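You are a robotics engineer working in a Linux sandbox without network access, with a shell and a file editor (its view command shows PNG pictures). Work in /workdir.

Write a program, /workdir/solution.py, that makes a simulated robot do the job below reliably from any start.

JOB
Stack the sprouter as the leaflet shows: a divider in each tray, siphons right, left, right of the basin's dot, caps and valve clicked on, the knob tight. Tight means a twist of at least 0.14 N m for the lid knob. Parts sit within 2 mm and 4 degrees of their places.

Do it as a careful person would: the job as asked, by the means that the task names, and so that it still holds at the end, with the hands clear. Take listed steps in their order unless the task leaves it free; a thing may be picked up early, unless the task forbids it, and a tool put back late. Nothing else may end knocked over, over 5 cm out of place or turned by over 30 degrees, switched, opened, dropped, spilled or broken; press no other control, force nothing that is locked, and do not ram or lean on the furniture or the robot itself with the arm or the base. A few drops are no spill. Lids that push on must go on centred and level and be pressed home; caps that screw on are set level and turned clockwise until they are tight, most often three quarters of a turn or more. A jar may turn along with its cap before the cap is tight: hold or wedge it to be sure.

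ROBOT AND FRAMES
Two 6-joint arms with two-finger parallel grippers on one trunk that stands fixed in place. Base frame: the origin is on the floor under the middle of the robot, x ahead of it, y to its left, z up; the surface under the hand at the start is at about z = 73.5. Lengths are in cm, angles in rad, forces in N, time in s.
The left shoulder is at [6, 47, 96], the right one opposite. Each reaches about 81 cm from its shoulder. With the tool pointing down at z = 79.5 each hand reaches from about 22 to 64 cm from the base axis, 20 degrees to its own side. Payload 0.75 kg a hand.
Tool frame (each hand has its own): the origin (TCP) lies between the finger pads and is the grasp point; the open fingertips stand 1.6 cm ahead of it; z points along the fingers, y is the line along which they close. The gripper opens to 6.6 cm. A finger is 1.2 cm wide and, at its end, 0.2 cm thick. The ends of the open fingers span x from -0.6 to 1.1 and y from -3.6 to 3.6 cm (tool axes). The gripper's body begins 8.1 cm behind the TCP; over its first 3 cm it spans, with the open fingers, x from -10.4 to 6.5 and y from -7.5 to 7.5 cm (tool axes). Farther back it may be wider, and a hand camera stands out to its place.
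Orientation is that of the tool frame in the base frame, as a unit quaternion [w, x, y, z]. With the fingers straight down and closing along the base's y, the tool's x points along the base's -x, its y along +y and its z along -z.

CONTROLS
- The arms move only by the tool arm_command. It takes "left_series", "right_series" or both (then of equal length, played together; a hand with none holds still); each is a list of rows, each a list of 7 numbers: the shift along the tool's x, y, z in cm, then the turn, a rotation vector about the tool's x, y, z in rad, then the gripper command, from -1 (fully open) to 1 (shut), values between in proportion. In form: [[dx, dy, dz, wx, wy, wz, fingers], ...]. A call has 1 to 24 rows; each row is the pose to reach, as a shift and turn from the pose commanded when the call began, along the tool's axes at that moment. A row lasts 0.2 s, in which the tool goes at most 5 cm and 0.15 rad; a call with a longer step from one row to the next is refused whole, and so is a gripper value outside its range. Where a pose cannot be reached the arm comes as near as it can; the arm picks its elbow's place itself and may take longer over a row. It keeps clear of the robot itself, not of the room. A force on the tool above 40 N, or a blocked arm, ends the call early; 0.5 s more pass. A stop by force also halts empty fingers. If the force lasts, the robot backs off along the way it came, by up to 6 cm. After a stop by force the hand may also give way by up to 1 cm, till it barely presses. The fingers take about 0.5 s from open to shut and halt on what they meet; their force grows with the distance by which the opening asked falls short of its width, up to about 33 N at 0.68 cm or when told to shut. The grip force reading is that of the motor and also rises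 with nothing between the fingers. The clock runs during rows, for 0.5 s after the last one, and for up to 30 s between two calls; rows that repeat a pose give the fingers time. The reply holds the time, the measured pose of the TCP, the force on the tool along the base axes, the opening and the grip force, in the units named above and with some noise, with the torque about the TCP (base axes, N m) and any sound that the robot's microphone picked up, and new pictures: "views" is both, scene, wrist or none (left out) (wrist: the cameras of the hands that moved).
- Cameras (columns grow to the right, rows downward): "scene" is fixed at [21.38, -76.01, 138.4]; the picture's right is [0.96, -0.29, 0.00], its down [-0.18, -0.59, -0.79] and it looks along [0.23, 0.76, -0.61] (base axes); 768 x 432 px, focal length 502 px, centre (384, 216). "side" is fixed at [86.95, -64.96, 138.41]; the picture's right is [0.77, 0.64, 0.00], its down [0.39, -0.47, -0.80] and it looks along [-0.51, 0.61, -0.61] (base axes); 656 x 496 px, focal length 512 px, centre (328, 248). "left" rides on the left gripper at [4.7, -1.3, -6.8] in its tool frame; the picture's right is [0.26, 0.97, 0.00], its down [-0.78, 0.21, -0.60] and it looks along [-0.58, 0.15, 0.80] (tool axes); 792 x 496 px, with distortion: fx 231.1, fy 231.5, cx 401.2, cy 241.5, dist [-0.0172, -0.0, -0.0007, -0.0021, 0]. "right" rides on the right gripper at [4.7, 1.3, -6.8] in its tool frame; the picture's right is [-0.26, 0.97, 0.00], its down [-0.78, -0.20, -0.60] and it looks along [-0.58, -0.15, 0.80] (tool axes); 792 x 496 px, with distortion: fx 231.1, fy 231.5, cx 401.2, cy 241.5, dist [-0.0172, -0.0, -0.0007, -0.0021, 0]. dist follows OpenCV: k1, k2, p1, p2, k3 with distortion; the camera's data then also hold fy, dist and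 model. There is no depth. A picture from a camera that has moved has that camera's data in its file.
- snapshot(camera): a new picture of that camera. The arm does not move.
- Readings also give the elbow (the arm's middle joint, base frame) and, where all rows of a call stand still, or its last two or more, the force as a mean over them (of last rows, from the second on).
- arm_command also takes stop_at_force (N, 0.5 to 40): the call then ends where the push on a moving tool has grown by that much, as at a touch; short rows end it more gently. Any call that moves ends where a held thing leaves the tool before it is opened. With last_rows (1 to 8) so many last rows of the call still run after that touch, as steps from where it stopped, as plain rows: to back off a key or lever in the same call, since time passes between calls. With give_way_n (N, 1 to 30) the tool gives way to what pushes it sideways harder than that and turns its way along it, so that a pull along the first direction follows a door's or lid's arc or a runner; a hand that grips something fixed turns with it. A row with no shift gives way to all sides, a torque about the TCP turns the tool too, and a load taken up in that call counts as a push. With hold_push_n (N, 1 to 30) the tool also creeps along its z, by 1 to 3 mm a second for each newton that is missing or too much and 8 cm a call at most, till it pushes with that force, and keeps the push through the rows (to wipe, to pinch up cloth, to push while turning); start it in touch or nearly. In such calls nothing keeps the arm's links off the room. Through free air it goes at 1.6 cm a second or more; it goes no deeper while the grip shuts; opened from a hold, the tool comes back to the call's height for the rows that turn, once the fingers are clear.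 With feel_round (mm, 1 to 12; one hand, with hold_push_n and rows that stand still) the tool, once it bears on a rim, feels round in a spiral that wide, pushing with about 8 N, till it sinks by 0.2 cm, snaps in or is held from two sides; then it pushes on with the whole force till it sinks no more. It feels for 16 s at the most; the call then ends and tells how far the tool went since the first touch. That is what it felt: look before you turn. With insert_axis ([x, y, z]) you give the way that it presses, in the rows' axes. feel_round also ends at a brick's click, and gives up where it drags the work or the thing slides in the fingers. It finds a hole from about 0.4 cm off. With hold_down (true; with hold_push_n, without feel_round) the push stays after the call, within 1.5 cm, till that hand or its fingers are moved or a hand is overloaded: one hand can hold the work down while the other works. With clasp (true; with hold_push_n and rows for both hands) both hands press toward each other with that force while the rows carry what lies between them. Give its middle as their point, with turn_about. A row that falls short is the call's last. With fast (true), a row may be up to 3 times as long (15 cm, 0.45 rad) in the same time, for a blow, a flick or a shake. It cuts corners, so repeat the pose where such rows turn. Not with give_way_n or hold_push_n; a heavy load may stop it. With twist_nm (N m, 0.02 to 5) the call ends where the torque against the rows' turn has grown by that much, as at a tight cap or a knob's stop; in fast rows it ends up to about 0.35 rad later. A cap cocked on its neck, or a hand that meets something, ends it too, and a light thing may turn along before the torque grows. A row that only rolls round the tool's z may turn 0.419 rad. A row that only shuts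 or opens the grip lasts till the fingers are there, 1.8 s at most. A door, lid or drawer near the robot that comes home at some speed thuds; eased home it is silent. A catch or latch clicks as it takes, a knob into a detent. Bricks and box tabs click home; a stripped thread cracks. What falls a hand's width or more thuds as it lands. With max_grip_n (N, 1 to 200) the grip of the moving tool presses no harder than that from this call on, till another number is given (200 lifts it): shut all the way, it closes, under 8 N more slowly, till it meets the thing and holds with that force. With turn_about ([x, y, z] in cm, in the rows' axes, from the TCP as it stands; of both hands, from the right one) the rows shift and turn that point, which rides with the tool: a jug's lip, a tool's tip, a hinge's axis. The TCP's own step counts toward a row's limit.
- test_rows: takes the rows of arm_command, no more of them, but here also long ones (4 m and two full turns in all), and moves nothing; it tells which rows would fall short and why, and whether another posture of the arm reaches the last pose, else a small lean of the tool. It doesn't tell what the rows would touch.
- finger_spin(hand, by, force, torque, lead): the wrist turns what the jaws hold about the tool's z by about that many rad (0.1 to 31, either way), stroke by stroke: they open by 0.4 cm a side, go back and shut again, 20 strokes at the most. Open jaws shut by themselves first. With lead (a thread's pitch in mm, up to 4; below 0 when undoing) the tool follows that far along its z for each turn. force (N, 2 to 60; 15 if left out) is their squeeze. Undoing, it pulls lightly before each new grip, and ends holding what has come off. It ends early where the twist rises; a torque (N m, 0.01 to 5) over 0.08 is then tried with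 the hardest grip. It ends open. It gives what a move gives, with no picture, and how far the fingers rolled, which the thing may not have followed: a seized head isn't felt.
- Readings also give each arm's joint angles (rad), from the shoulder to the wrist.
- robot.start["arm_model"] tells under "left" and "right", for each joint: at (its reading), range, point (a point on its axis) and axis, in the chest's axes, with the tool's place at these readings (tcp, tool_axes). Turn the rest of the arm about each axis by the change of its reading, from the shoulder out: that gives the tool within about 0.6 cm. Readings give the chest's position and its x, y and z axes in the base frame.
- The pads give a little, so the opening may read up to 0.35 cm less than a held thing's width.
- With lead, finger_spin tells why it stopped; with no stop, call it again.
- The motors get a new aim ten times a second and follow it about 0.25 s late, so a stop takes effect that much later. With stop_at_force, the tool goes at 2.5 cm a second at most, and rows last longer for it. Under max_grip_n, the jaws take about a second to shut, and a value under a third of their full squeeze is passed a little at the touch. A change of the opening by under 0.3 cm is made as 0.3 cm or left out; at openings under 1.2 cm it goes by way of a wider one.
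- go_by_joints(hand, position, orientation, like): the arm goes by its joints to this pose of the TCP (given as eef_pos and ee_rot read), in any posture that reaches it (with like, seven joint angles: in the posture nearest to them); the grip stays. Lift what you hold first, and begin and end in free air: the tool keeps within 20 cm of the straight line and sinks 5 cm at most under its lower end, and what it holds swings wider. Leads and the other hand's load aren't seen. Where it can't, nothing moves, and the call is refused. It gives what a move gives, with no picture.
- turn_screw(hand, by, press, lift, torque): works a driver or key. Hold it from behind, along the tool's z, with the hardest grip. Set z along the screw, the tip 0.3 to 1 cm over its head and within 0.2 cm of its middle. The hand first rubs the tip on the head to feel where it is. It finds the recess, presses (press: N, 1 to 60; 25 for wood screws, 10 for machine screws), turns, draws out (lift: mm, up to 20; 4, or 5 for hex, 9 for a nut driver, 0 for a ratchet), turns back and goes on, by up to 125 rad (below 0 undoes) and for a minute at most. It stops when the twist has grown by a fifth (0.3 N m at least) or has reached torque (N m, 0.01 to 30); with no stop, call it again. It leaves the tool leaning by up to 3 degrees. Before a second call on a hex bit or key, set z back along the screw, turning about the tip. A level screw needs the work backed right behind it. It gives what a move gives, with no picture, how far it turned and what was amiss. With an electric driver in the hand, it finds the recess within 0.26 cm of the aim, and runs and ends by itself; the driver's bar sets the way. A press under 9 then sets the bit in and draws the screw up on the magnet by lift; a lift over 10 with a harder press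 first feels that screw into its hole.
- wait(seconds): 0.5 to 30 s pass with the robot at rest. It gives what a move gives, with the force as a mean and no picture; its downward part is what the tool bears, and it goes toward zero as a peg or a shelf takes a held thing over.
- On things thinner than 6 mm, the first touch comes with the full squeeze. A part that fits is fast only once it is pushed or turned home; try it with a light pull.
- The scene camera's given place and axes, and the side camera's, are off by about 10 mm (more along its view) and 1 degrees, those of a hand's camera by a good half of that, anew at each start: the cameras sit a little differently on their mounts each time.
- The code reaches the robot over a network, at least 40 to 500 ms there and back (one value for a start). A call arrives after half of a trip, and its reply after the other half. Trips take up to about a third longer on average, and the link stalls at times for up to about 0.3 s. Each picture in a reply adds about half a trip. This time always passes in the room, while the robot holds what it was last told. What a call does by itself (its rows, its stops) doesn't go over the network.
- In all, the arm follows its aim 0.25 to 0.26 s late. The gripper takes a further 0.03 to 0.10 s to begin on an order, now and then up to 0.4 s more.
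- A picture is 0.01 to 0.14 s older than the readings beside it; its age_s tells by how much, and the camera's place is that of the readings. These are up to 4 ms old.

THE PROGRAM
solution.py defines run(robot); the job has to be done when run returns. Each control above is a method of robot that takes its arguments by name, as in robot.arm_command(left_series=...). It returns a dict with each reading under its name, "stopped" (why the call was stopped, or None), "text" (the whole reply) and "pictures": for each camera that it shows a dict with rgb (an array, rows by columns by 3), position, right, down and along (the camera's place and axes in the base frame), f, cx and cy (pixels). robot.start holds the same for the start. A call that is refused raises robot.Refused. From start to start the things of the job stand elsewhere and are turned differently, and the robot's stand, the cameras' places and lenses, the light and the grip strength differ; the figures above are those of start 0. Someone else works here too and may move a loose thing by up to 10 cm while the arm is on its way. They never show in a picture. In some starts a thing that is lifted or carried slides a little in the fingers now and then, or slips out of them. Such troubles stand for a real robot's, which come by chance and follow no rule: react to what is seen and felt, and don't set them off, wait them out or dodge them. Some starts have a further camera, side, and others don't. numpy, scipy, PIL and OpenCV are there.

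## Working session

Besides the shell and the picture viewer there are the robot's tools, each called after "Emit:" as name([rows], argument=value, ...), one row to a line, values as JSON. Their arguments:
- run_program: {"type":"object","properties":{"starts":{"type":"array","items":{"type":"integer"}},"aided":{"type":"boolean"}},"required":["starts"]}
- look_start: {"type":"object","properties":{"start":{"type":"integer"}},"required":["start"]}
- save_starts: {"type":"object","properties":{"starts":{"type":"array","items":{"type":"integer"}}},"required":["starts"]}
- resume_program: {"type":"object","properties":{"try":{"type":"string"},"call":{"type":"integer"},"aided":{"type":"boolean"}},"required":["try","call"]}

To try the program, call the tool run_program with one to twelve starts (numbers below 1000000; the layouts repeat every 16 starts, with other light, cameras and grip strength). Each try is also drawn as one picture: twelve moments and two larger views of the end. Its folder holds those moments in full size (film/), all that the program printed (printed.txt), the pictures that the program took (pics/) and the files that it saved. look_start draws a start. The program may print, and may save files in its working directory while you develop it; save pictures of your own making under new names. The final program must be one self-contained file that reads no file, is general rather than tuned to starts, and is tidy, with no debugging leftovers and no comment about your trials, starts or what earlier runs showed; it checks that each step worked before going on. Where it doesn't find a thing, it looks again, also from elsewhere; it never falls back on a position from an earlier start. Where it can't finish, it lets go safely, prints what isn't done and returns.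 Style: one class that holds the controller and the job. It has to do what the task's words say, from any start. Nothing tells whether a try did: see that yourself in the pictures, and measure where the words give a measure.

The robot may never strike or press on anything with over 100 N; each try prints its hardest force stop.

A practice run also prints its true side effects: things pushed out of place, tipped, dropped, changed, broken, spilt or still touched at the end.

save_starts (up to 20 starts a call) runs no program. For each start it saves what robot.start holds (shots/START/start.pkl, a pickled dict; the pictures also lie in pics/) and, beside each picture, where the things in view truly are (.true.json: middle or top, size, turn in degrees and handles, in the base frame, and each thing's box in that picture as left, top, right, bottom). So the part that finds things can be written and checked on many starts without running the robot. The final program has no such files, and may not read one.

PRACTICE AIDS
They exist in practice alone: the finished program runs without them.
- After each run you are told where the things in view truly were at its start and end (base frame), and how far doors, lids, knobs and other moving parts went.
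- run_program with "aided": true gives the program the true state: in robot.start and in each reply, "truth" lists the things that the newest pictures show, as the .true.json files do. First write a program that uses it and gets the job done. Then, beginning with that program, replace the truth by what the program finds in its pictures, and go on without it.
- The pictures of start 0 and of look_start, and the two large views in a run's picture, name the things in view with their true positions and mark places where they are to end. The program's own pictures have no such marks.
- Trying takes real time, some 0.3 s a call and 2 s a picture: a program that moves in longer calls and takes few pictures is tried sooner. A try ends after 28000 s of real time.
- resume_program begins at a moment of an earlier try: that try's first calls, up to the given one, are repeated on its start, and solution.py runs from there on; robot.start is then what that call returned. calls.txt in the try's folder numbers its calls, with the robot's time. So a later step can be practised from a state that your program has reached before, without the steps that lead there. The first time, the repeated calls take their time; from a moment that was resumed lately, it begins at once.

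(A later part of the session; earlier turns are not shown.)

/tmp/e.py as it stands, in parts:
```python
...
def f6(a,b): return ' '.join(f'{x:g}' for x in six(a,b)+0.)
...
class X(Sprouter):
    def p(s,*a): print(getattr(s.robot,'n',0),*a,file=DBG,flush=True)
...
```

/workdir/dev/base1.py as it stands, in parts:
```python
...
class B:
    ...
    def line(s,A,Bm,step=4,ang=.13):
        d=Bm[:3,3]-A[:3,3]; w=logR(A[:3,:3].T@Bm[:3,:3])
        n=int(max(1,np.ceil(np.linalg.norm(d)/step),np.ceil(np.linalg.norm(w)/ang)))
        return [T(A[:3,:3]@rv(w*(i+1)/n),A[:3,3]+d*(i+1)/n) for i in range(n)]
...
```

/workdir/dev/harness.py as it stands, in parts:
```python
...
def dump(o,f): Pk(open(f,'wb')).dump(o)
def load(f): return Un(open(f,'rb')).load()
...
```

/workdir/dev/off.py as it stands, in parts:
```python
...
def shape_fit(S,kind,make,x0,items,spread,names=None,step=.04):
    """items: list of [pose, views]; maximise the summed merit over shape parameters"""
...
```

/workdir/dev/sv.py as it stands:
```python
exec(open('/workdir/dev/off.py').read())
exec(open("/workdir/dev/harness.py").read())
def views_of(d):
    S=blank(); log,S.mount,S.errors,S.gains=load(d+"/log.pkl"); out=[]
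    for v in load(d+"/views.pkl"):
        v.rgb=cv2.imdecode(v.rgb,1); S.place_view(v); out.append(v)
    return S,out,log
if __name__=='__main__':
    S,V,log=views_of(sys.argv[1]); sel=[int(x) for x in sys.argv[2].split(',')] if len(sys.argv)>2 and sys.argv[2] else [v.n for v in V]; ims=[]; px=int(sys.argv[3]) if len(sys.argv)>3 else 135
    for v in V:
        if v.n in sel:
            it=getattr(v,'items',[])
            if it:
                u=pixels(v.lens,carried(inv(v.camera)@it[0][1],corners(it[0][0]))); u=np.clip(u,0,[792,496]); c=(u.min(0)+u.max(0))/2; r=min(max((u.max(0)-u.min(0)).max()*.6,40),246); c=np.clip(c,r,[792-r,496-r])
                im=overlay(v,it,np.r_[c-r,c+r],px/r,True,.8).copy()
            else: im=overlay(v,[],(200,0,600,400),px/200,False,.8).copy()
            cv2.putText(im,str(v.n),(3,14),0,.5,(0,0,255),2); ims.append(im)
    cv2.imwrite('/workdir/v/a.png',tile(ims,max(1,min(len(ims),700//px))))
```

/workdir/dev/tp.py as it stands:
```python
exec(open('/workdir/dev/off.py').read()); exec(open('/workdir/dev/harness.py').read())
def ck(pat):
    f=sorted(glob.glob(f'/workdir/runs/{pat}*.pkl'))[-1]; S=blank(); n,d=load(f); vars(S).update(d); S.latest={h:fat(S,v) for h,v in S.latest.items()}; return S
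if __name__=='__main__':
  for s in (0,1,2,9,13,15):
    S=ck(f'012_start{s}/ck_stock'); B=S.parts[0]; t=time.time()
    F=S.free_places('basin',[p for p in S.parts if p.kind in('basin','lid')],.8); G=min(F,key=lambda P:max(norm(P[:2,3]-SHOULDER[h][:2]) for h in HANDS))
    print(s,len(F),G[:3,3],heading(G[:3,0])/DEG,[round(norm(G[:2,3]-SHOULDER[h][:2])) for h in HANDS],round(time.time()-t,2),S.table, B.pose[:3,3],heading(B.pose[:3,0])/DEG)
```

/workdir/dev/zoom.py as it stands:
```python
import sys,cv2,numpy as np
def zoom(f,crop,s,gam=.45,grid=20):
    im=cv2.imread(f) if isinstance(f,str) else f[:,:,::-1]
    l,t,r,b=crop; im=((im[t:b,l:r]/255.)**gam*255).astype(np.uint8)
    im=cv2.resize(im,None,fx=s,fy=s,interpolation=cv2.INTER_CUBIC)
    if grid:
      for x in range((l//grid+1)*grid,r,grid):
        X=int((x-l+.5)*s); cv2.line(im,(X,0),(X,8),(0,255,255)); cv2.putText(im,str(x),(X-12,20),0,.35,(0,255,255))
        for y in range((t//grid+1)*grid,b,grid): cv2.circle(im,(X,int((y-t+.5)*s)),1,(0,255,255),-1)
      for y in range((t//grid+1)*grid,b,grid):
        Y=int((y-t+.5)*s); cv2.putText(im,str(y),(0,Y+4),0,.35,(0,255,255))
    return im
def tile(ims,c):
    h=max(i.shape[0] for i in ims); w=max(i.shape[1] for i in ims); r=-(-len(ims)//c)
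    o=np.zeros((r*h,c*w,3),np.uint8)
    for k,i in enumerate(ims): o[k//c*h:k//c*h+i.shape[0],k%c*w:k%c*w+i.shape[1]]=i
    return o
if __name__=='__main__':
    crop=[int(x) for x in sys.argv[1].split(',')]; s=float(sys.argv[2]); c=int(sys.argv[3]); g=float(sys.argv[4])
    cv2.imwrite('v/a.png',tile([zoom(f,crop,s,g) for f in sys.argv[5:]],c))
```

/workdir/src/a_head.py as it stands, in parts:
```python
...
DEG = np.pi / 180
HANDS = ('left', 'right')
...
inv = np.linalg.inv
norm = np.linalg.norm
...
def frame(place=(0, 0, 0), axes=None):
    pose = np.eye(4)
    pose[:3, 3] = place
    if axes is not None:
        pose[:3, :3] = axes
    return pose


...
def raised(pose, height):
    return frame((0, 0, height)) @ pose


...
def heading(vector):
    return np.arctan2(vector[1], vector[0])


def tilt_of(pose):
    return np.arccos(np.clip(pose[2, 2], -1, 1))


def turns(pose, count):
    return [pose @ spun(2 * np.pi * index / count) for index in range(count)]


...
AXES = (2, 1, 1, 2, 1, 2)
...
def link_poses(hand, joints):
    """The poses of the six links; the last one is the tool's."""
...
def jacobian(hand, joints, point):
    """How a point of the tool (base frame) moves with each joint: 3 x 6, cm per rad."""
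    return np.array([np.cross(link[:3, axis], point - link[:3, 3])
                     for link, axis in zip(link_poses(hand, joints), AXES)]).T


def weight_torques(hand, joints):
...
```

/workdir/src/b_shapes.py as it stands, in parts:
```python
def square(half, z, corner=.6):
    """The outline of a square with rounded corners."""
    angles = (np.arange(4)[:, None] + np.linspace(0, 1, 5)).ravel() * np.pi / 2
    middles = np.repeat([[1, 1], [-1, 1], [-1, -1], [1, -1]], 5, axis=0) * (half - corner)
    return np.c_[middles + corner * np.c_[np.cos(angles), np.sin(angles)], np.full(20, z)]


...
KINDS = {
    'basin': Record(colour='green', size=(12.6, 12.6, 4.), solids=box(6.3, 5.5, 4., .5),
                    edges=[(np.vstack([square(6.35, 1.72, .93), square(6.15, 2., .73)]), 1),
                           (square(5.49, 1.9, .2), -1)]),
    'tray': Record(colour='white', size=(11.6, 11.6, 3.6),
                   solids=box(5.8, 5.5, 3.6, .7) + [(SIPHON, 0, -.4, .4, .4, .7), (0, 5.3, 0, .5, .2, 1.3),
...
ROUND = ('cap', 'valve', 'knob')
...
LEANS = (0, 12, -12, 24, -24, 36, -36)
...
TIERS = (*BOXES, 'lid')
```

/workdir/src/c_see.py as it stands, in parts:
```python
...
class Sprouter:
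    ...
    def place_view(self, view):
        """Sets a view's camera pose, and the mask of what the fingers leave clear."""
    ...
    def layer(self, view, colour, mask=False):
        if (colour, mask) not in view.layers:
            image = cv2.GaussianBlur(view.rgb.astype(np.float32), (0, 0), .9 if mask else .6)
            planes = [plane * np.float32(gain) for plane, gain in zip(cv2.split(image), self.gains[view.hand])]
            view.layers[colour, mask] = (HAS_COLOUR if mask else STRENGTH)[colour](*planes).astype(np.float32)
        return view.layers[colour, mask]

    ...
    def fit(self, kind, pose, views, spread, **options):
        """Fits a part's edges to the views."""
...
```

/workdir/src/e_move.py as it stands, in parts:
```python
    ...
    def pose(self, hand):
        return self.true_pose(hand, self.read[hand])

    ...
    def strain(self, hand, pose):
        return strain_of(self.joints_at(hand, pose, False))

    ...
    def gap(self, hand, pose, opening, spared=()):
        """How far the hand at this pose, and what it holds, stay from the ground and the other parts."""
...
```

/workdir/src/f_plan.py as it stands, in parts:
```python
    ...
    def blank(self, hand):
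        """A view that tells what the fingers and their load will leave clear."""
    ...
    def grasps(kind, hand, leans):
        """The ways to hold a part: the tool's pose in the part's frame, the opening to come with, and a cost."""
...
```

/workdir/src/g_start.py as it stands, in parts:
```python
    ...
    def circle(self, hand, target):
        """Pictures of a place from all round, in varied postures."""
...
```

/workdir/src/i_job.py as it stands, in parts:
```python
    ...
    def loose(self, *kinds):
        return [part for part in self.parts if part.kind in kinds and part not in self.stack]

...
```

View /workdir/v/a.png

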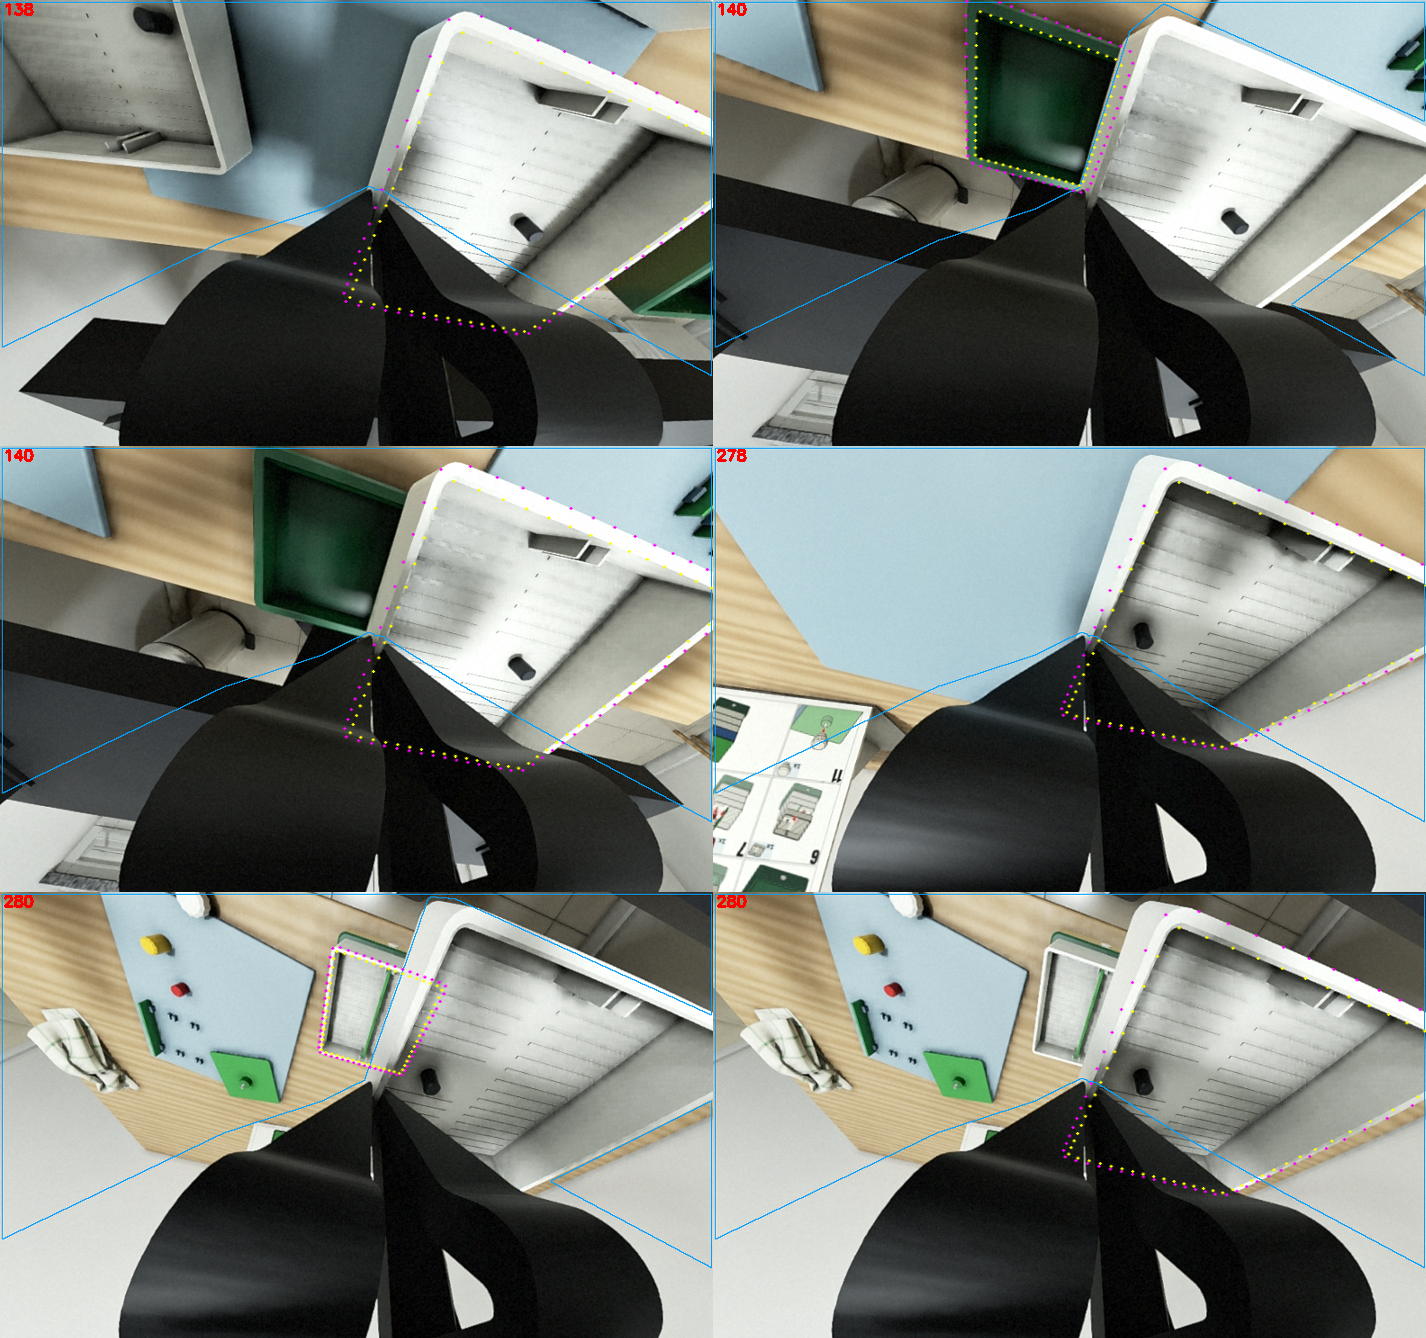

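```bash
cd /workdir; export OMP_NUM_THREADS=1 OPENBLAS_NUM_THREADS=1; cat > dev/t25.py <<'E'
exec(open('/workdir/dev/off.py').read()); exec(open('/workdir/dev/harness.py').read())
rows=[]
for d in sorted(glob.glob('/workdir/runs/014_start*')):
    log={n:o for n,k,a,o in load(d+'/log.pkl')[0]}
    for n,h,q0,a0,goal,aim,q,ways,err,held in load(d+'/moves.pkl'):
        o=log[n]
        if o['stopped'] or abs(q-aim).max()>.09: continue
        L=link_poses(h,q); J=jacobian(h,q,L[-1][:3,3])/100; A=np.array([l[:3,a] for l,a in zip(L,AXES)]).T
        tau=J.T@o[h+'_force']+A.T@o[h+'_moment']
        rows.append((d[-2:],h,q-aim,weight_torques(h,q),tau,q-q0,held or '',q,aim-a0,n))
pickle.dump(rows,open('/tmp/rows.pkl','wb'))
for h in HANDS:
  for d in sorted({r[0] for r in rows}):
    R=[r for r in rows if r[1]==h and r[0]==d]
    if len(R)<25: continue
    print(h,d,len(R))
    for j in range(6):
        y=np.array([r[2][j] for r in R])*1000; X=np.array([[r[3][j],r[4][j],1] for r in R]); w=np.ones(len(y))
        for _ in range(8):
            c=np.linalg.lstsq(X*w[:,None],y*w,rcond=None)[0]; e=y-X@c; w=1/np.sqrt(1+(e/1.)**2)
        print('  ',j,c,'mad',np.median(abs(e)).round(2),'tg',np.percentile(X[:,0],[5,95]),'fr',np.percentile(X[:,1],[5,95]))
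E
python3 dev/t25.py
```

```text
left 13 54
   0 [0.   1.55 1.15] mad 1.76 tg [0. 0.] fr [-0.71  0.79]
   1 [ 0.67  8.52 10.14] mad 4.71 tg [1.86 8.64] fr [-1.4   1.94]
   2 [  5.77   3.42 -11.24] mad 2.4 tg [2.5  3.56] fr [-2.31  2.69]
   3 [-0.76 14.3  -0.78] mad 2.31 tg [-0.1   0.24] fr [-0.22  0.18]
   4 [19.78 -0.56  0.18] mad 3.0 tg [0.01 0.23] fr [-1.67  1.46]
   5 [ 76.26 -31.     1.79] mad 3.32 tg [-0.02  0.01] fr [-0.05  0.06]
left 15 103
   0 [ 0.    5.2  -1.85] mad 2.57 tg [0. 0.] fr [-0.44  0.48]
   1 [1.21 5.94 6.65] mad 7.02 tg [1.83 8.57] fr [-1.32  1.9 ]
   2 [0.72 3.22 5.34] mad 5.42 tg [2.35 3.54] fr [-2.52  2.92]
   3 [ 5.02  1.49 -0.41] mad 1.83 tg [-0.15  0.09] fr [-0.2   0.18]
   4 [ 9.63 -1.01 -1.94] mad 3.9 tg [-0.11  0.19] fr [-2.07  2.18]
   5 [228.11 -19.38  -1.5 ] mad 2.67 tg [-0.01  0.01] fr [-0.05  0.04]
left t0 27
   0 [ 0.    6.39 -0.3 ] mad 1.75 tg [0. 0.] fr [-0.32  0.61]
   1 [-0.91  0.37 13.56] mad 4.85 tg [2.06 8.61] fr [-1.41  1.99]
   2 [ 3.    3.81 -2.78] mad 1.45 tg [2.48 3.6 ] fr [-2.22  2.73]
   3 [24.33 -1.54  1.6 ] mad 2.41 tg [-0.21  0.19] fr [-0.19  0.19]
   4 [15.6   0.86  0.18] mad 3.0 tg [-0.06  0.29] fr [-1.76  2.23]
   5 [-81.99  56.18  -0.4 ] mad 3.27 tg [-0.01  0.04] fr [-0.04  0.04]
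left t2 42
   0 [ 0.   -1.26 -0.89] mad 2.5 tg [0. 0.] fr [-0.49  0.56]
   1 [ 1.1   7.99 10.61] mad 4.29 tg [1.88 8.65] fr [-0.88  1.88]
   2 [1.3  5.67 1.22] mad 4.22 tg [2.52 3.61] fr [-2.66  2.24]
   3 [ 7.2  -7.87  1.11] mad 1.84 tg [-0.16  0.15] fr [-0.17  0.17]
   4 [11.28 -1.4   0.91] mad 4.14 tg [-0.06  0.26] fr [-2.16  1.82]
   5 [202.8   19.86  -0.45] mad 2.57 tg [-0.01  0.02] fr [-0.04  0.05]
right 13 61
   0 [ 0.    2.27 -0.47] mad 1.87 tg [0. 0.] fr [-0.58  0.85]
   1 [ 0.1   3.79 10.55] mad 5.21 tg [2.51 8.79] fr [-1.67  1.82]
   2 [ 2.82  3.69 -4.13] mad 2.9 tg [2.03 3.61] fr [-2.19  2.31]
   3 [12.31  1.75 -0.42] mad 1.88 tg [-0.08  0.23] fr [-0.23  0.23]
   4 [3.43 1.1  2.42] mad 3.16 tg [-0.29  0.25] fr [-1.72  2.21]
   5 [38.37 49.46 -0.19] mad 2.58 tg [-0.01  0.02] fr [-0.04  0.05]
right 15 236
   0 [0.   0.88 0.12] mad 1.91 tg [0. 0.] fr [-0.67  0.65]
   1 [0.68 5.49 9.09] mad 7.95 tg [4.44 8.39] fr [-1.34  1.69]
   2 [ 2.54  2.73 -1.21] mad 5.26 tg [2.03 3.58] fr [-2.79  2.65]
   3 [15.9   4.33 -0.15] mad 2.13 tg [-0.15  0.32] fr [-0.26  0.27]
   4 [3.11 0.79 0.09] mad 3.99 tg [-0.32  0.18] fr [-2.12  1.9 ]
   5 [-98.65  40.08   0.14] mad 3.38 tg [-0.01  0.01] fr [-0.04  0.06]
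right t2 71
   0 [ 0.    0.02 -1.09] mad 4.38 tg [0. 0.] fr [-0.64  0.48]
   1 [-0.48  4.88 12.27] mad 8.06 tg [2.19 8.58] fr [-1.38  1.72]
   2 [-6.22  3.77 29.41] mad 4.92 tg [1.47 3.56] fr [-2.06  2.74]
   3 [1.22 1.96 0.52] mad 2.43 tg [-0.18  0.11] fr [-0.24  0.25]
   4 [29.93 -0.59 -1.15] mad 3.9 tg [-0.34  0.21] fr [-1.62  2.17]
   5 [69.81 36.5   1.63] mad 4.37 tg [-0.01  0.  ] fr [-0.04  0.05]
```

```bash
cd /workdir; export OMP_NUM_THREADS=1 OPENBLAS_NUM_THREADS=1; python3 -c "import matplotlib; print(matplotlib.__version__)"; cat > dev/t26.py <<'E'
import pickle,numpy as np,cv2
rows=pickle.load(open('/tmp/rows.pkl','rb'))
def plot(xs,ys,cs,xr,yr,title,W=340,H=240):
    im=np.full((H,W,3),255,np.uint8)
    for v in range(int(yr[0]),int(yr[1]),10):
        y=int(H-(v-yr[0])/(yr[1]-yr[0])*H); cv2.line(im,(0,y),(W,y),(200,200,200) if v else (0,0,0),1)
    for x,y,c in zip(xs,ys,cs): cv2.circle(im,(int((x-xr[0])/(xr[1]-xr[0])*W),int(H-(y-yr[0])/(yr[1]-yr[0])*H)),2,c,-1)
    cv2.putText(im,title+f' {xr}',(3,12),0,.4,(0,0,0)); cv2.rectangle(im,(0,0),(W-1,H-1),(0,0,0)); return im
R=[r for r in rows if r[0]=='15' and r[1]=='right']
out=[]
for j,tr,qr in((1,(2,10),(-.3,1.2)),(2,(1.5,4),(.4,2.2))):
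    Q=[r for r in R if abs(r[5][j])>.004]; col=[(0,0,255) if r[5][j]>0 else (255,0,0) for r in Q]; y=[r[2][j]*1000 for r in Q]
    out.append(np.hstack([plot([r[3][j] for r in Q],y,col,tr,(-30,60),f'j{j} vs torque'),plot([r[7][j] for r in Q],y,col,qr,(-30,60),'vs q'),plot([np.log10(abs(r[5][j])) for r in Q],y,col,(-2.5,.2),(-30,60),'vs log move')]))
cv2.imwrite('/workdir/v/a.png',np.vstack(out))
E
python3 dev/t26.py
```

```text
Traceback (most recent call last):
  File "<string>", line 1, in <module>
    import matplotlib; print(matplotlib.__version__)
    ^^^^^^^^^^^^^^^^^
ModuleNotFoundError: No module named 'matplotlib'
```

View /workdir/v/a.png

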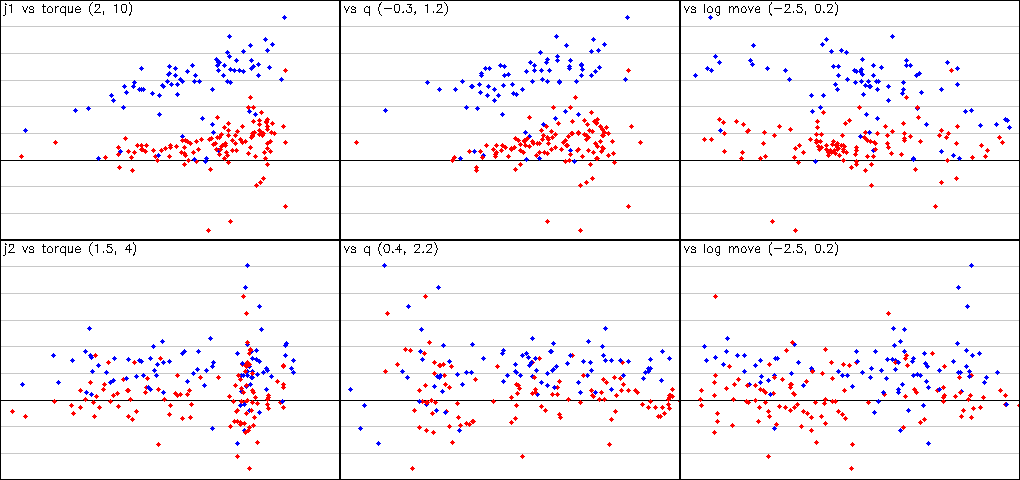

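```bash
cd /workdir; export OMP_NUM_THREADS=1 OPENBLAS_NUM_THREADS=1; cat > dev/t27.py <<'E'
exec(open('/workdir/dev/off.py').read()); exec(open('/workdir/dev/harness.py').read())
np.set_printoptions(precision=0,suppress=True,linewidth=200)
d=sys.argv[1]; lo,hi=int(sys.argv[2]),int(sys.argv[3])
log={n:o for n,k,a,o in load(d+'/log.pkl')[0]}
print(list(log[lo].keys()))
for n,h,q0,a0,goal,aim,q,ways,err,held in load(d+'/moves.pkl'):
    if lo<=n<=hi:
        o=log[n]; r=np.array(o[h+'_joint angles'])*1000; print(n,r,'ik',q*1000,'aim',aim*1000,o[h+'_eef_pos'],o[h+'_elbow'],o[h+'_force'])
E
python3 dev/t27.py runs/014_start15 258 265; python3 dev/t27.py runs/014_start15 185 193; python3 dev/t27.py runs/014_start15 374 381
```

```text
['stopped', 'text', 'clock', 'left_eef_pos', 'left_ee_rot', 'left_force', 'left_moment', 'left_grip_width', 'left_grasp_force', 'left_joint angles', 'left_elbow', 'right_eef_pos', 'right_ee_rot', 'right_force', 'right_moment', 'right_grip_width', 'right_grasp_force', 'right_joint angles', 'right_elbow', "right joints allow a turn about the tool's z of", 'chest position', 'chest axes', 'stops so far']
258 [ 1025.   822.     0.   827.    87.  1518. -2128.] ik [ 1023.   825.   823.    88.  1522. -2128.] aim [ 1024.   810.   833.    92.  1515. -2129.] [33.34, 1.24, 89.79] [19.5, -24.8, 112.0] [0.4, 1.2, 2.2]
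259 [ 1021.   824.     0.   857.    89.  1485. -2128.] ik [ 1021.   823.   858.    89.  1485. -2127.] aim [ 1018.   778.   870.    92.  1474. -2124.] [33.41, 1.16, 88.85] [19.6, -24.81, 111.99] [6.8, 11.9, -0.8]
260 [ 1021.   827.     0.   895.    87.  1443. -2122.] ik [ 1020.   830.   891.    87.  1448. -2121.] aim [ 1018.   816.   896.    86.  1444. -2124.] [33.46, 1.01, 87.49] [19.72, -24.68, 111.9] [1.0, 2.5, 1.8]
261 [ 1021.   836.     0.   897.    87.  1433. -2128.] ik [ 1021.   836.   897.    87.  1433. -2127.] aim [ 1024.   821.   909.    92.  1425. -2130.] [33.46, 1.12, 86.95] [19.7, -24.6, 111.7] [0.7, 1.2, 2.4]
262 [ 1021.   836.     0.   906.    93.  1433. -2128.] ik [ 1021.   836.   908.    93.  1431. -2127.] aim [ 1024.   821.   909.    94.  1434. -2130.] [33.22, 1.0, 86.65] [19.7, -24.6, 111.7] [1.1, 3.1, 2.0]
263 [ 1023.   836.     0.   908.    89.  1426. -2131.] ik [ 1022.   837.   907.    88.  1425. -2129.] aim [ 1024.   821.   909.    89.  1415. -2131.] [33.34, 1.08, 86.6] [19.7, -24.6, 111.7] [-0.6, -2.3, 1.4]
264 [ 1023.   838.     0.   908.    89.  1424. -2131.] ik [ 1022.   838.   906.    88.  1426. -2129.] aim [ 1024.   821.   909.    89.  1415. -2124.] [33.35, 1.09, 86.59] [19.7, -24.6, 111.7] [-2.3, -2.9, 0.9]
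265 [ 1023.   862.     0.   967.    89.  1335. -2126.] ik [ 1023.   864.   963.    89.  1339. -2124.] aim [ 1024.   860.   967.    92.  1328. -2126.] [33.29, 1.05, 83.44] [19.91, -24.21, 111.02] [-1.2, -2.8, 8.1]
['stopped', 'text', 'clock', 'left_eef_pos', 'left_ee_rot', 'left_force', 'left_moment', 'left_grip_width', 'left_grasp_force', 'left_joint angles', 'left_elbow', 'right_eef_pos', 'right_ee_rot', 'right_force', 'right_moment', 'right_grip_width', 'right_grasp_force', 'right_joint angles', 'right_elbow', "right joints allow a turn about the tool's z of", 'chest position', 'chest axes', 'stops so far']
185 [ 1023.   820.     0.   927.    84.  1408. -2129.] ik [ 1023.   818.   929.    84.  1408. -2129.] aim [ 1019.   816.   916.    87.  1415. -2129.] [33.37, 1.01, 86.97] [19.59, -24.79, 112.1] [1.4, 2.5, 1.5]
186 [ 1023.   834.     0.   942.    82.  1381. -2128.] ik [ 1022.   832.   946.    82.  1378. -2128.] aim [ 1019.   832.   932.    82.  1385. -2122.] [33.46, 1.0, 85.72] [19.72, -24.6, 111.82] [-0.1, 1.9, 2.1]
187 [ 1023.   857.     0.   951.    87.  1363. -2128.] ik [ 1022.   856.   952.    88.  1363. -2125.] aim [ 1019.   845.   943.    87.  1363. -2123.] [33.32, 0.95, 84.22] [19.9, -24.3, 111.1] [-5.9, -9.5, 0.5]
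188 [ 1021.   853.     0.   955.    84.  1344. -2121.] ik [ 1021.   853.   953.    85.  1346. -2120.] aim [ 1019.   815.   952.    82.  1345. -2123.] [33.57, 1.19, 84.32] [19.81, -24.39, 111.2] [5.0, 6.5, -2.2]
189 [ 1021.   853.     0.   955.    80.  1360. -2126.] ik [ 1022.   853.   954.    81.  1360. -2126.] aim [ 1019.   815.   952.    82.  1360. -2129.] [33.47, 0.9, 84.33] [19.79, -24.42, 111.3] [1.8, 4.1, -2.6]
190 [ 1021.   852.     0.   951.    82.  1361. -2126.] ik [ 1021.   851.   953.    85.  1360. -2125.] aim [ 1019.   815.   952.    89.  1352. -2129.] [33.45, 0.96, 84.47] [19.79, -24.42, 111.3] [-1.2, -2.7, -2.3]
191 [ 1021.   852.     0.   951.    84.  1361. -2126.] ik [ 1021.   850.   953.    86.  1359. -2125.] aim [ 1019.   815.   952.    90.  1352. -2130.] [33.43, 1.0, 84.51] [19.79, -24.42, 111.3] [-0.1, 1.4, -2.1]
192 [ 1021.   852.     0.   949.    84.  1361. -2126.] ik [ 1021.   851.   952.    86.  1360. -2125.] aim [ 1019.   815.   952.    90.  1352. -2130.] [33.45, 1.01, 84.52] [19.79, -24.42, 111.3] [0.2, -0.1, -2.9]
193 [ 1028.   902.     0.   981.    87.  1260. -2128.] ik [ 1028.   903.   981.    86.  1261. -2126.] aim [ 1025.   896.   991.    82.  1254. -2130.] [33.37, 1.58, 80.77] [20.1, -23.69, 109.91] [1.7, 3.3, 2.8]
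['stopped', 'text', 'clock', 'left_eef_pos', 'left_ee_rot', 'left_force', 'left_moment', 'left_grip_width', 'left_grasp_force', 'left_joint angles', 'left_elbow', 'right_eef_pos', 'right_ee_rot', 'right_force', 'right_moment', 'right_grip_width', 'right_grasp_force', 'right_joint angles', 'right_elbow', "right joints allow a turn about the tool's z of", 'chest position', 'chest axes', 'stops so far']
374 [1004.  716.    0.  819.   91. 1560. 2578.] ik [1004.  715.  819.   90. 1560. 2579.] aim [1001.  678.  816.   91. 1562. 2582.] [34.05, 0.44, 95.96] [18.99, -26.6, 114.7] [8.3, 12.4, 1.7]
375 [1004.  717.    0.  859.   87. 1522. 2580.] ik [1004.  719.  857.   87. 1524. 2581.] aim [1001.  708.  858.   85. 1519. 2576.] [34.13, 0.38, 94.64] [18.99, -26.6, 114.7] [2.2, 1.7, 1.7]
376 [1004.  712.    0.  901.   91. 1482. 2576.] ik [1003.  713.  900.   91. 1484. 2577.] aim [1001.  679.  890.   91. 1485. 2575.] [34.05, 0.35, 93.64] [19.0, -26.72, 114.8] [7.2, 11.8, 0.7]
377 [1004.  721.    0.  904.   86. 1468. 2576.] ik [1003.  720.  904.   86. 1470. 2576.] aim [1001.  711.  905.   85. 1465. 2575.] [34.24, 0.44, 93.13] [18.99, -26.51, 114.59] [-1.7, -0.2, 1.4]
378 [1004.  724.    0.  906.   91. 1475. 2574.] ik [1002.  724.  905.   92. 1475. 2576.] aim [1001.  711.  905.   93. 1475. 2575.] [34.08, 0.36, 92.89] [19.11, -26.52, 114.5] [-4.1, -5.8, -0.5]
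379 [1004.  724.    0.  904.   91. 1475. 2574.] ik [1002.  725.  904.   92. 1475. 2576.] aim [1001.  711.  905.   93. 1467. 2575.] [34.09, 0.37, 92.87] [19.11, -26.52, 114.5] [-2.8, -4.8, 0.4]
380 [1004.  724.    0.  904.   91. 1475. 2574.] ik [1002.  725.  905.   92. 1475. 2576.] aim [1001.  711.  905.   93. 1468. 2575.] [34.09, 0.37, 92.86] [19.11, -26.52, 114.5] [-3.2, -4.0, 0.7]
381 [1004.  726.    0.  904.   91. 1475. 2574.] ik [1002.  725.  904.   92. 1475. 2576.] aim [1001.  711.  905.   93. 1467. 2575.] [34.1, 0.37, 92.85] [19.11, -26.52, 114.5] [-3.0, -4.4, 0.5]
```

```bash
cd /workdir; export OMP_NUM_THREADS=1 OPENBLAS_NUM_THREADS=1; ls runs/014_start13 runs/014_start0 runs/014_start2 | grep -v pics; tail -32 runs/014_start13/dbg.txt | cut -c1-200; cat > dev/t28.py <<'E'
exec(open('/workdir/dev/tp.py').read().split("if __name__")[0])
S=ck(sys.argv[1]); base=[p for p in S.stack if p.kind in TIERS][-1]; goals=turns(base.pose@frame((0,0,-.1)),2)
part=min(S.loose('divider'),key=lambda part: norm(part.pose[:2, 3] - base.pose[:2, 3])); print(part.pose[:3,3],base.pose[:3,3],heading(base.pose[:3,0])/DEG,tilt_of(base.pose)/DEG)
for g in S.grasps('divider','right',LEANS)[:]:
    if g.pose[1,3]>.9 and 0: continue
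    out=[]
    for P in [part.pose]+goals:
        T=P@g.pose; out.append(f"{S.strain('right',raised(T,4)):.2f} {S.strain('right',T):.2f} gap {S.gap('right',T,g.opening,[part]):.2f} {S.gap('right',raised(T,2),g.opening,[part]):.2f}")
    if g.cost*400%144<.01: print(round(g.cost,2),round(np.arcsin(g.pose[1,2])/DEG),'|'.join(out))
E
python3 dev/t28.py 014_start13/ck_cap3; python3 dev/t28.py 014_start15/ck_cap9
```

```text
runs/014_start0:
calls.txt
ck_stock_39_107.7_27.8_-45.07.pkl
dbg.txt
film
film.png
log.pkl
moves.pkl
printed.txt
solution.py
views.pkl

runs/014_start13:
calls.txt
ck_basin_48_143.8_27.78_-45.09.pkl
ck_cap3_142_358.1_28.0_2.07.pkl
ck_laid_98_266.3_36.91_-45.31.pkl
ck_stock_37_111.7_27.81_-45.01.pkl
ck_tray2_118_306.6_34.66_-45.32.pkl
dbg.txt
film
film.png
log.pkl
moves.pkl
printed.txt
solution.py
views.pkl

runs/014_start2:
calls.txt
ck_basin_51_137.3_27.79_-6.48.pkl
ck_cap3_112_266.2_28.19_-2.9.pkl
ck_divider4_133_305.4_28.22_-0.42.pkl
ck_laid_67_171.2_27.79_-41.91.pkl
ck_stock_39_105.3_27.8_-45.09.pkl
ck_tray2_89_212.4_38.77_-44.89.pkl
dbg.txt
film
film.png
log.pkl
moves.pkl
printed.txt
solution.py
views.pkl
102   fit tray/1 0.47 0.54 seen 0.7: 0.3 -0.1 -0.1 0.2 -0.1 0
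104   miss 0.2 0.2 -0.5 -0.1 0 0.1 w 0.2
105   hold w 0.2 0.61 seen 0.5: -0.1 2.1 4.1 -2.7 -0.5 0.3
107   fit basin/2 0.32 0.60 seen 1.5: 0.3 -0.8 0.2 0.1 0 0.2
107   hold w 0.2 0.63 seen 0.5: 0.3 0.9 2.1 -1.3 0.2 0.1
113   hover 0.3 -0.3 7 0 -0.1 -0.1
114   in 0.1 -1.4 -1.9 -0.3 -0.4 0 F [0.9, -2.4, 2.8] w 0.2
118   fit tray/2 0.65 0.66 seen 2.0: 0.7 -4.6 1.1 -2.7 0.1 0.6
121   fit cap/2 0.45 0.56 seen 2.0: -0.1 0.1 1.1 4
121 GRAB cap right [41.7 -7.1 75.5] lean 0 to [34.   2.5 79. ]
123   fit cap/1 0.62 0.63 seen 1.0: 0.1 -1 -2 0.1
125   miss 0.6 -0.2 -0.3 0.3 0.1 -0.2 w 1.51
126   hold w 1.51 0.63 seen 0.7: -1.2 0.4 0.9 1 -2.4 0.1
128   fit tray/2 0.69 0.72 seen 1.8: -0.6 0.7 1.2 0 -0.5 0.1
128   hold w 1.51 0.56 seen 0.8: -0.1 -0.1 0.1 -0.2 0.1 -0.1
136   hover 0.4 -0.4 18.2 0 -0.3 0.1
137   > the right: [-0.19, 0.41, -1.71] | heard: snap | stopped in row 3 (right hand): it sank and bears again, or is held from two sides
137   in -1 5.8 -7.3 1.3 -0.6 0.3 F [-2.2, -4.3, 2.1] w 1.51
142   fit cap/2 0.63 0.65 seen 2.0: -0.7 4.8 -4.8 2.7
142 Traceback (most recent call last):
  File "solution.py", line 1387, in run
    try: job(S)
         ~~~^^^
  File "solution.py", line 1398, in job
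    S.add(*step); save(S,step[0]+str(len(S.stack)))
    ~~~~~^^^^^^^
  File "solution.py", line 1289, in add
    plan = self.take(part, goals)
  File "solution.py", line 1129, in take
    raise Mishap(f'no way to take the {part.kind}')
<run_path>.Mishap: no way to take the divider

[ 52.38 -21.17  75.48] [33.87  5.35 79.16] -87.68524470970699 2.6288929004394275
0.0 0 0.03 0.12 gap 0.75 2.00|inf inf gap 0.02 1.16|inf inf gap 0.03 1.16
0.36 -12 0.01 0.02 gap 0.66 1.97|inf inf gap 0.05 1.09|0.41 0.49 gap 0.03 1.07
0.36 12 0.40 0.60 gap 0.66 1.98|0.55 0.60 gap 0.01 1.07|inf inf gap 0.05 1.09
1.44 -24 0.04 0.04 gap 0.61 1.92|inf inf gap 0.06 1.03|0.16 0.28 gap 0.00 1.03
1.44 24 inf inf gap 0.61 1.93|0.17 0.29 gap 0.01 1.03|inf inf gap 0.06 1.03
3.24 -36 0.11 0.17 gap 0.59 1.85|inf inf gap 0.04 1.01|0.14 0.27 gap 0.00 1.01
3.24 36 inf inf gap 0.59 1.88|0.14 0.26 gap 0.01 1.01|inf inf gap 0.07 1.01
0.0 0 0.06 0.17 gap 0.75 2.00|inf inf gap 0.03 1.16|inf inf gap 0.02 1.16
0.36 12 0.62 0.83 gap 0.66 1.98|0.41 0.49 gap 0.03 1.07|inf inf gap 0.05 1.09
0.36 -12 0.01 0.03 gap 0.66 1.97|inf inf gap 0.05 1.09|0.55 0.60 gap 0.01 1.07
1.44 24 inf inf gap 0.61 1.92|0.16 0.28 gap 0.00 1.03|inf inf gap 0.06 1.03
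1.44 -24 0.03 0.04 gap 0.61 1.92|inf inf gap 0.06 1.03|0.17 0.29 gap 0.01 1.03
3.24 36 inf inf gap 0.59 1.87|0.14 0.27 gap 0.00 1.01|inf inf gap 0.04 1.01
3.24 -36 0.10 0.15 gap 0.59 1.87|inf inf gap 0.07 1.01|0.14 0.26 gap 0.01 1.01
[ 50.47 -35.85  75.8 ] [34.36  0.34 85.44] -89.28713507274013 2.493381173826519
0.0 0 0.21 0.22 gap 1.05 3.05|0.02 0.03 gap 0.09 1.10|0.00 0.02 gap 0.08 1.10
0.36 -12 0.01 0.08 gap 0.96 2.96|1.02 0.52 gap 0.09 1.02|0.00 0.00 gap 0.08 1.01
0.36 12 0.41 0.44 gap 0.97 2.97|0.00 0.00 gap 0.08 1.01|0.66 0.34 gap 0.09 1.02
1.44 -24 0.45 0.82 gap 0.91 2.91|inf inf gap 0.07 0.97|0.01 0.01 gap 0.07 0.97
1.44 24 0.52 0.64 gap 0.91 2.91|0.01 0.01 gap 0.07 0.97|inf inf gap 0.10 0.97
3.24 -36 0.93 1.64 gap 0.85 2.47|inf inf gap -0.04 0.95|0.04 0.04 gap -0.05 0.95
3.24 36 0.88 1.12 gap 0.89 2.89|0.04 0.04 gap 0.00 0.95|inf inf gap 0.01 0.95
0.0 0 0.00 0.00 gap 1.05 3.05|0.00 0.02 gap 0.08 1.10|0.02 0.03 gap 0.09 1.10
0.36 12 0.00 0.00 gap 0.97 2.97|0.00 0.00 gap 0.08 1.01|1.02 0.52 gap 0.09 1.02
0.36 -12 0.00 0.05 gap 0.96 2.96|0.66 0.34 gap 0.09 1.02|0.00 0.00 gap 0.08 1.01
1.44 24 0.04 0.14 gap 0.91 2.91|0.01 0.01 gap 0.07 0.97|inf inf gap 0.07 0.97
1.44 -24 0.39 0.74 gap 0.91 2.91|inf inf gap 0.10 0.97|0.01 0.01 gap 0.07 0.97
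3.24 36 0.53 0.73 gap 0.89 2.89|0.04 0.04 gap -0.05 0.95|inf inf gap -0.04 0.95
3.24 -36 0.93 1.41 gap 0.89 2.89|inf inf gap 0.01 0.95|0.04 0.04 gap 0.00 0.95
```

```bash
cd /workdir; export OMP_NUM_THREADS=1 OPENBLAS_NUM_THREADS=1; python3 dev/sv.py runs/014_start15 155,156,158,161,173,364,365,367,370,387,406,407,409,412,429 200
```

```text
(no output)
```

View /workdir/v/a.png

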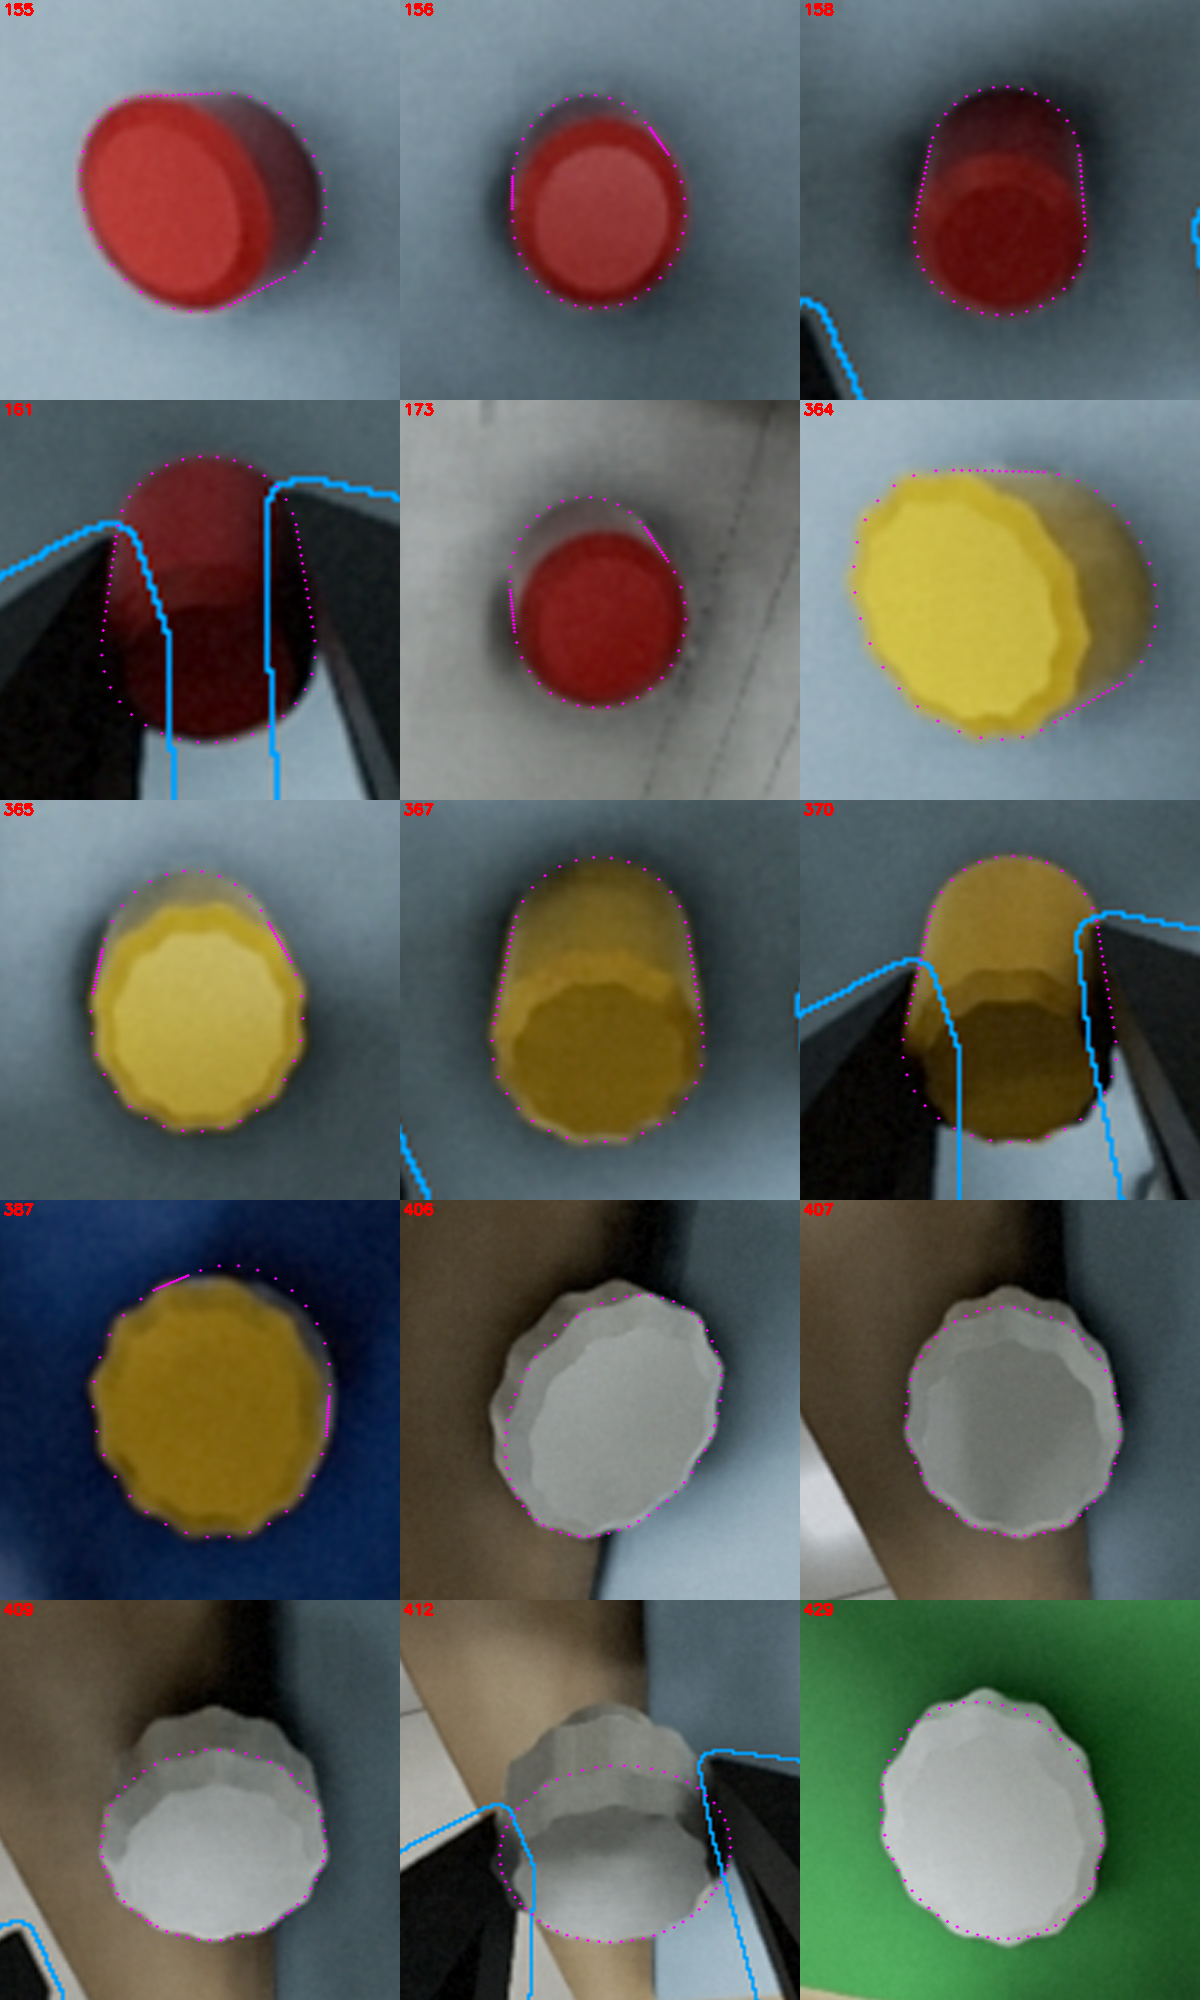

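```bash
cd /workdir; export OMP_NUM_THREADS=1 OPENBLAS_NUM_THREADS=1; cat > dev/grp.py <<'E'
exec(open('/workdir/dev/sv.py').read().split("if __name__")[0])
def groups(dirs,kind):
    """[(pose, views, S, tag)] of unheld sightings, and the hold views"""
    G,H=[],[]
    for d in dirs:
        S=blank(); log,S.mount,S.errors,S.gains=load(d+"/log.pkl"); cur=None
        for v in load(d+"/views.pkl"):
            it=getattr(v,'items',None)
            if not it or it[0][0]!=kind: cur=None; continue
            v.rgb=cv2.imdecode(v.rgb,1); S.place_view(v); P=it[0][1]
            if v.load is None and v.opening<KINDS[kind].size[0]+.1 and (v.opening<1 or kind in ROUND or kind=='lid' and v.opening<2.3):
                if kind in ROUND: v.clear |= np.uint8(cv2.dilate(S.layer(v, KINDS[kind].colour, True), np.ones((9, 9))))
                H.append([P,[v],S,f'{d[-2:]}:{v.n}']); cur=None; continue
            if cur and norm(cur[0][:3,3]-P[:3,3])<.8 and v.n-cur[1][-1].n<=3: cur[1].append(v)
            else: cur=[P,[v],S,f'{d[-2:]}:{v.n}']; G.append(cur)
    return [g for g in G if len(g[1])>1],H
DIRS=sorted(glob.glob('/workdir/runs/014_start*'))
E
cat > dev/t29.py <<'E'
exec(open('/workdir/dev/grp.py').read())
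G,H=groups(DIRS,'tray'); print(len(G),len(H))
def make(a,za,b,zb,c,zc,r1,r2): return [(square(a,za,r1),1),(square(b,zb,r2),-1),(np.vstack([square(c,1.6,r1),square(c,zc,r1)]),1)]
x=shape_fit(None,'tray',make,[5.8,1.75,5.5,1.75,5.83,-1.3,.6,.3],[g for g in G if len(g[1])==3][:6],[.1,.1,.1,.005,.005,.01])
for P,V,S,tag in H:
    v=V[0]; L=inv(v.tool)@P; j=np.argmax(abs(L[1,:2])); s=np.sign(L[1,3])
    R=L[:3,:3].copy(); ax=R[:,j]*np.sign(R[1,j]); R=Rotation.align_vectors([[0,1,0]],[ax])[0].as_matrix()@R; I=frame([L[0,3],s*5.65,L[2,3]],R)
    out=[]
    for sp in ([.25,.002,.25,.0003,.03,.0003],[.25,.04,.25,.01,.03,.01]):
        f=S.fit('tray',v.tool@I,[v],sp,axes=v.tool[:3,:3]); E=inv(v.tool)@f.pose; out.append(f'{f.support:.2f} x {E[0,3]:.2f} z {E[2,3]:.2f} '+f6(E,I))
    print(tag,' | '.join(out))
E
python3 dev/t29.py
```

```text
24 11
[ 5.8   1.75  5.5   1.75  5.83 -1.3   0.6   0.3 ] -0.5133189077730845
[5.824, 1.61, 5.509, 1.521, 5.826, -1.047, 0.566, 0.357] -0.6849387435909993
[5.805, 1.605, 5.494, 1.508, 5.807, -1.287, 0.527, 0.228] -0.7240152098155598Traceback (most recent call last):
  File "/workdir/dev/t29.py", line 10, in <module>
    f=S.fit('tray',v.tool@I,[v],sp,axes=v.tool[:3,:3]); E=inv(v.tool)@f.pose; out.append(f'{f.support:.2f} x {E[0,3]:.2f} z {E[2,3]:.2f} '+f6(E,I))
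                                                                                                                                           ^^
NameError: name 'f6' is not defined. Did you mean: 'f'?
```

```bash
cd /workdir; export OMP_NUM_THREADS=1 OPENBLAS_NUM_THREADS=1; grep -n "def f6" exp/x.py && sed -i '/^def f6/d' exp/x.py && echo "def f6(a,b): return ' '.join(f'{x:g}' for x in six(a,b)+0.)" >> dev/harness.py
sed -i 's/^x=shape_fit.*/KINDS["tray"].edges=make(5.805, 1.605, 5.494, 1.52, 5.807, -1.29, 0.53, 0.23)/' dev/t29.py; python3 dev/t29.py
```

```text
3:def f6(a,b): return ' '.join(f'{x:g}' for x in six(a,b)+0.)
24 11Traceback (most recent call last):
  File "/workdir/dev/t29.py", line 10, in <module>
    f=S.fit('tray',v.tool@I,[v],sp,axes=v.tool[:3,:3]); E=inv(v.tool)@f.pose; out.append(f'{f.support:.2f} x {E[0,3]:.2f} z {E[2,3]:.2f} '+f6(E,I))
                                                                                                                                           ~~^^^^^
  File "<string>", line 41, in f6
NameError: name 'six' is not defined
```

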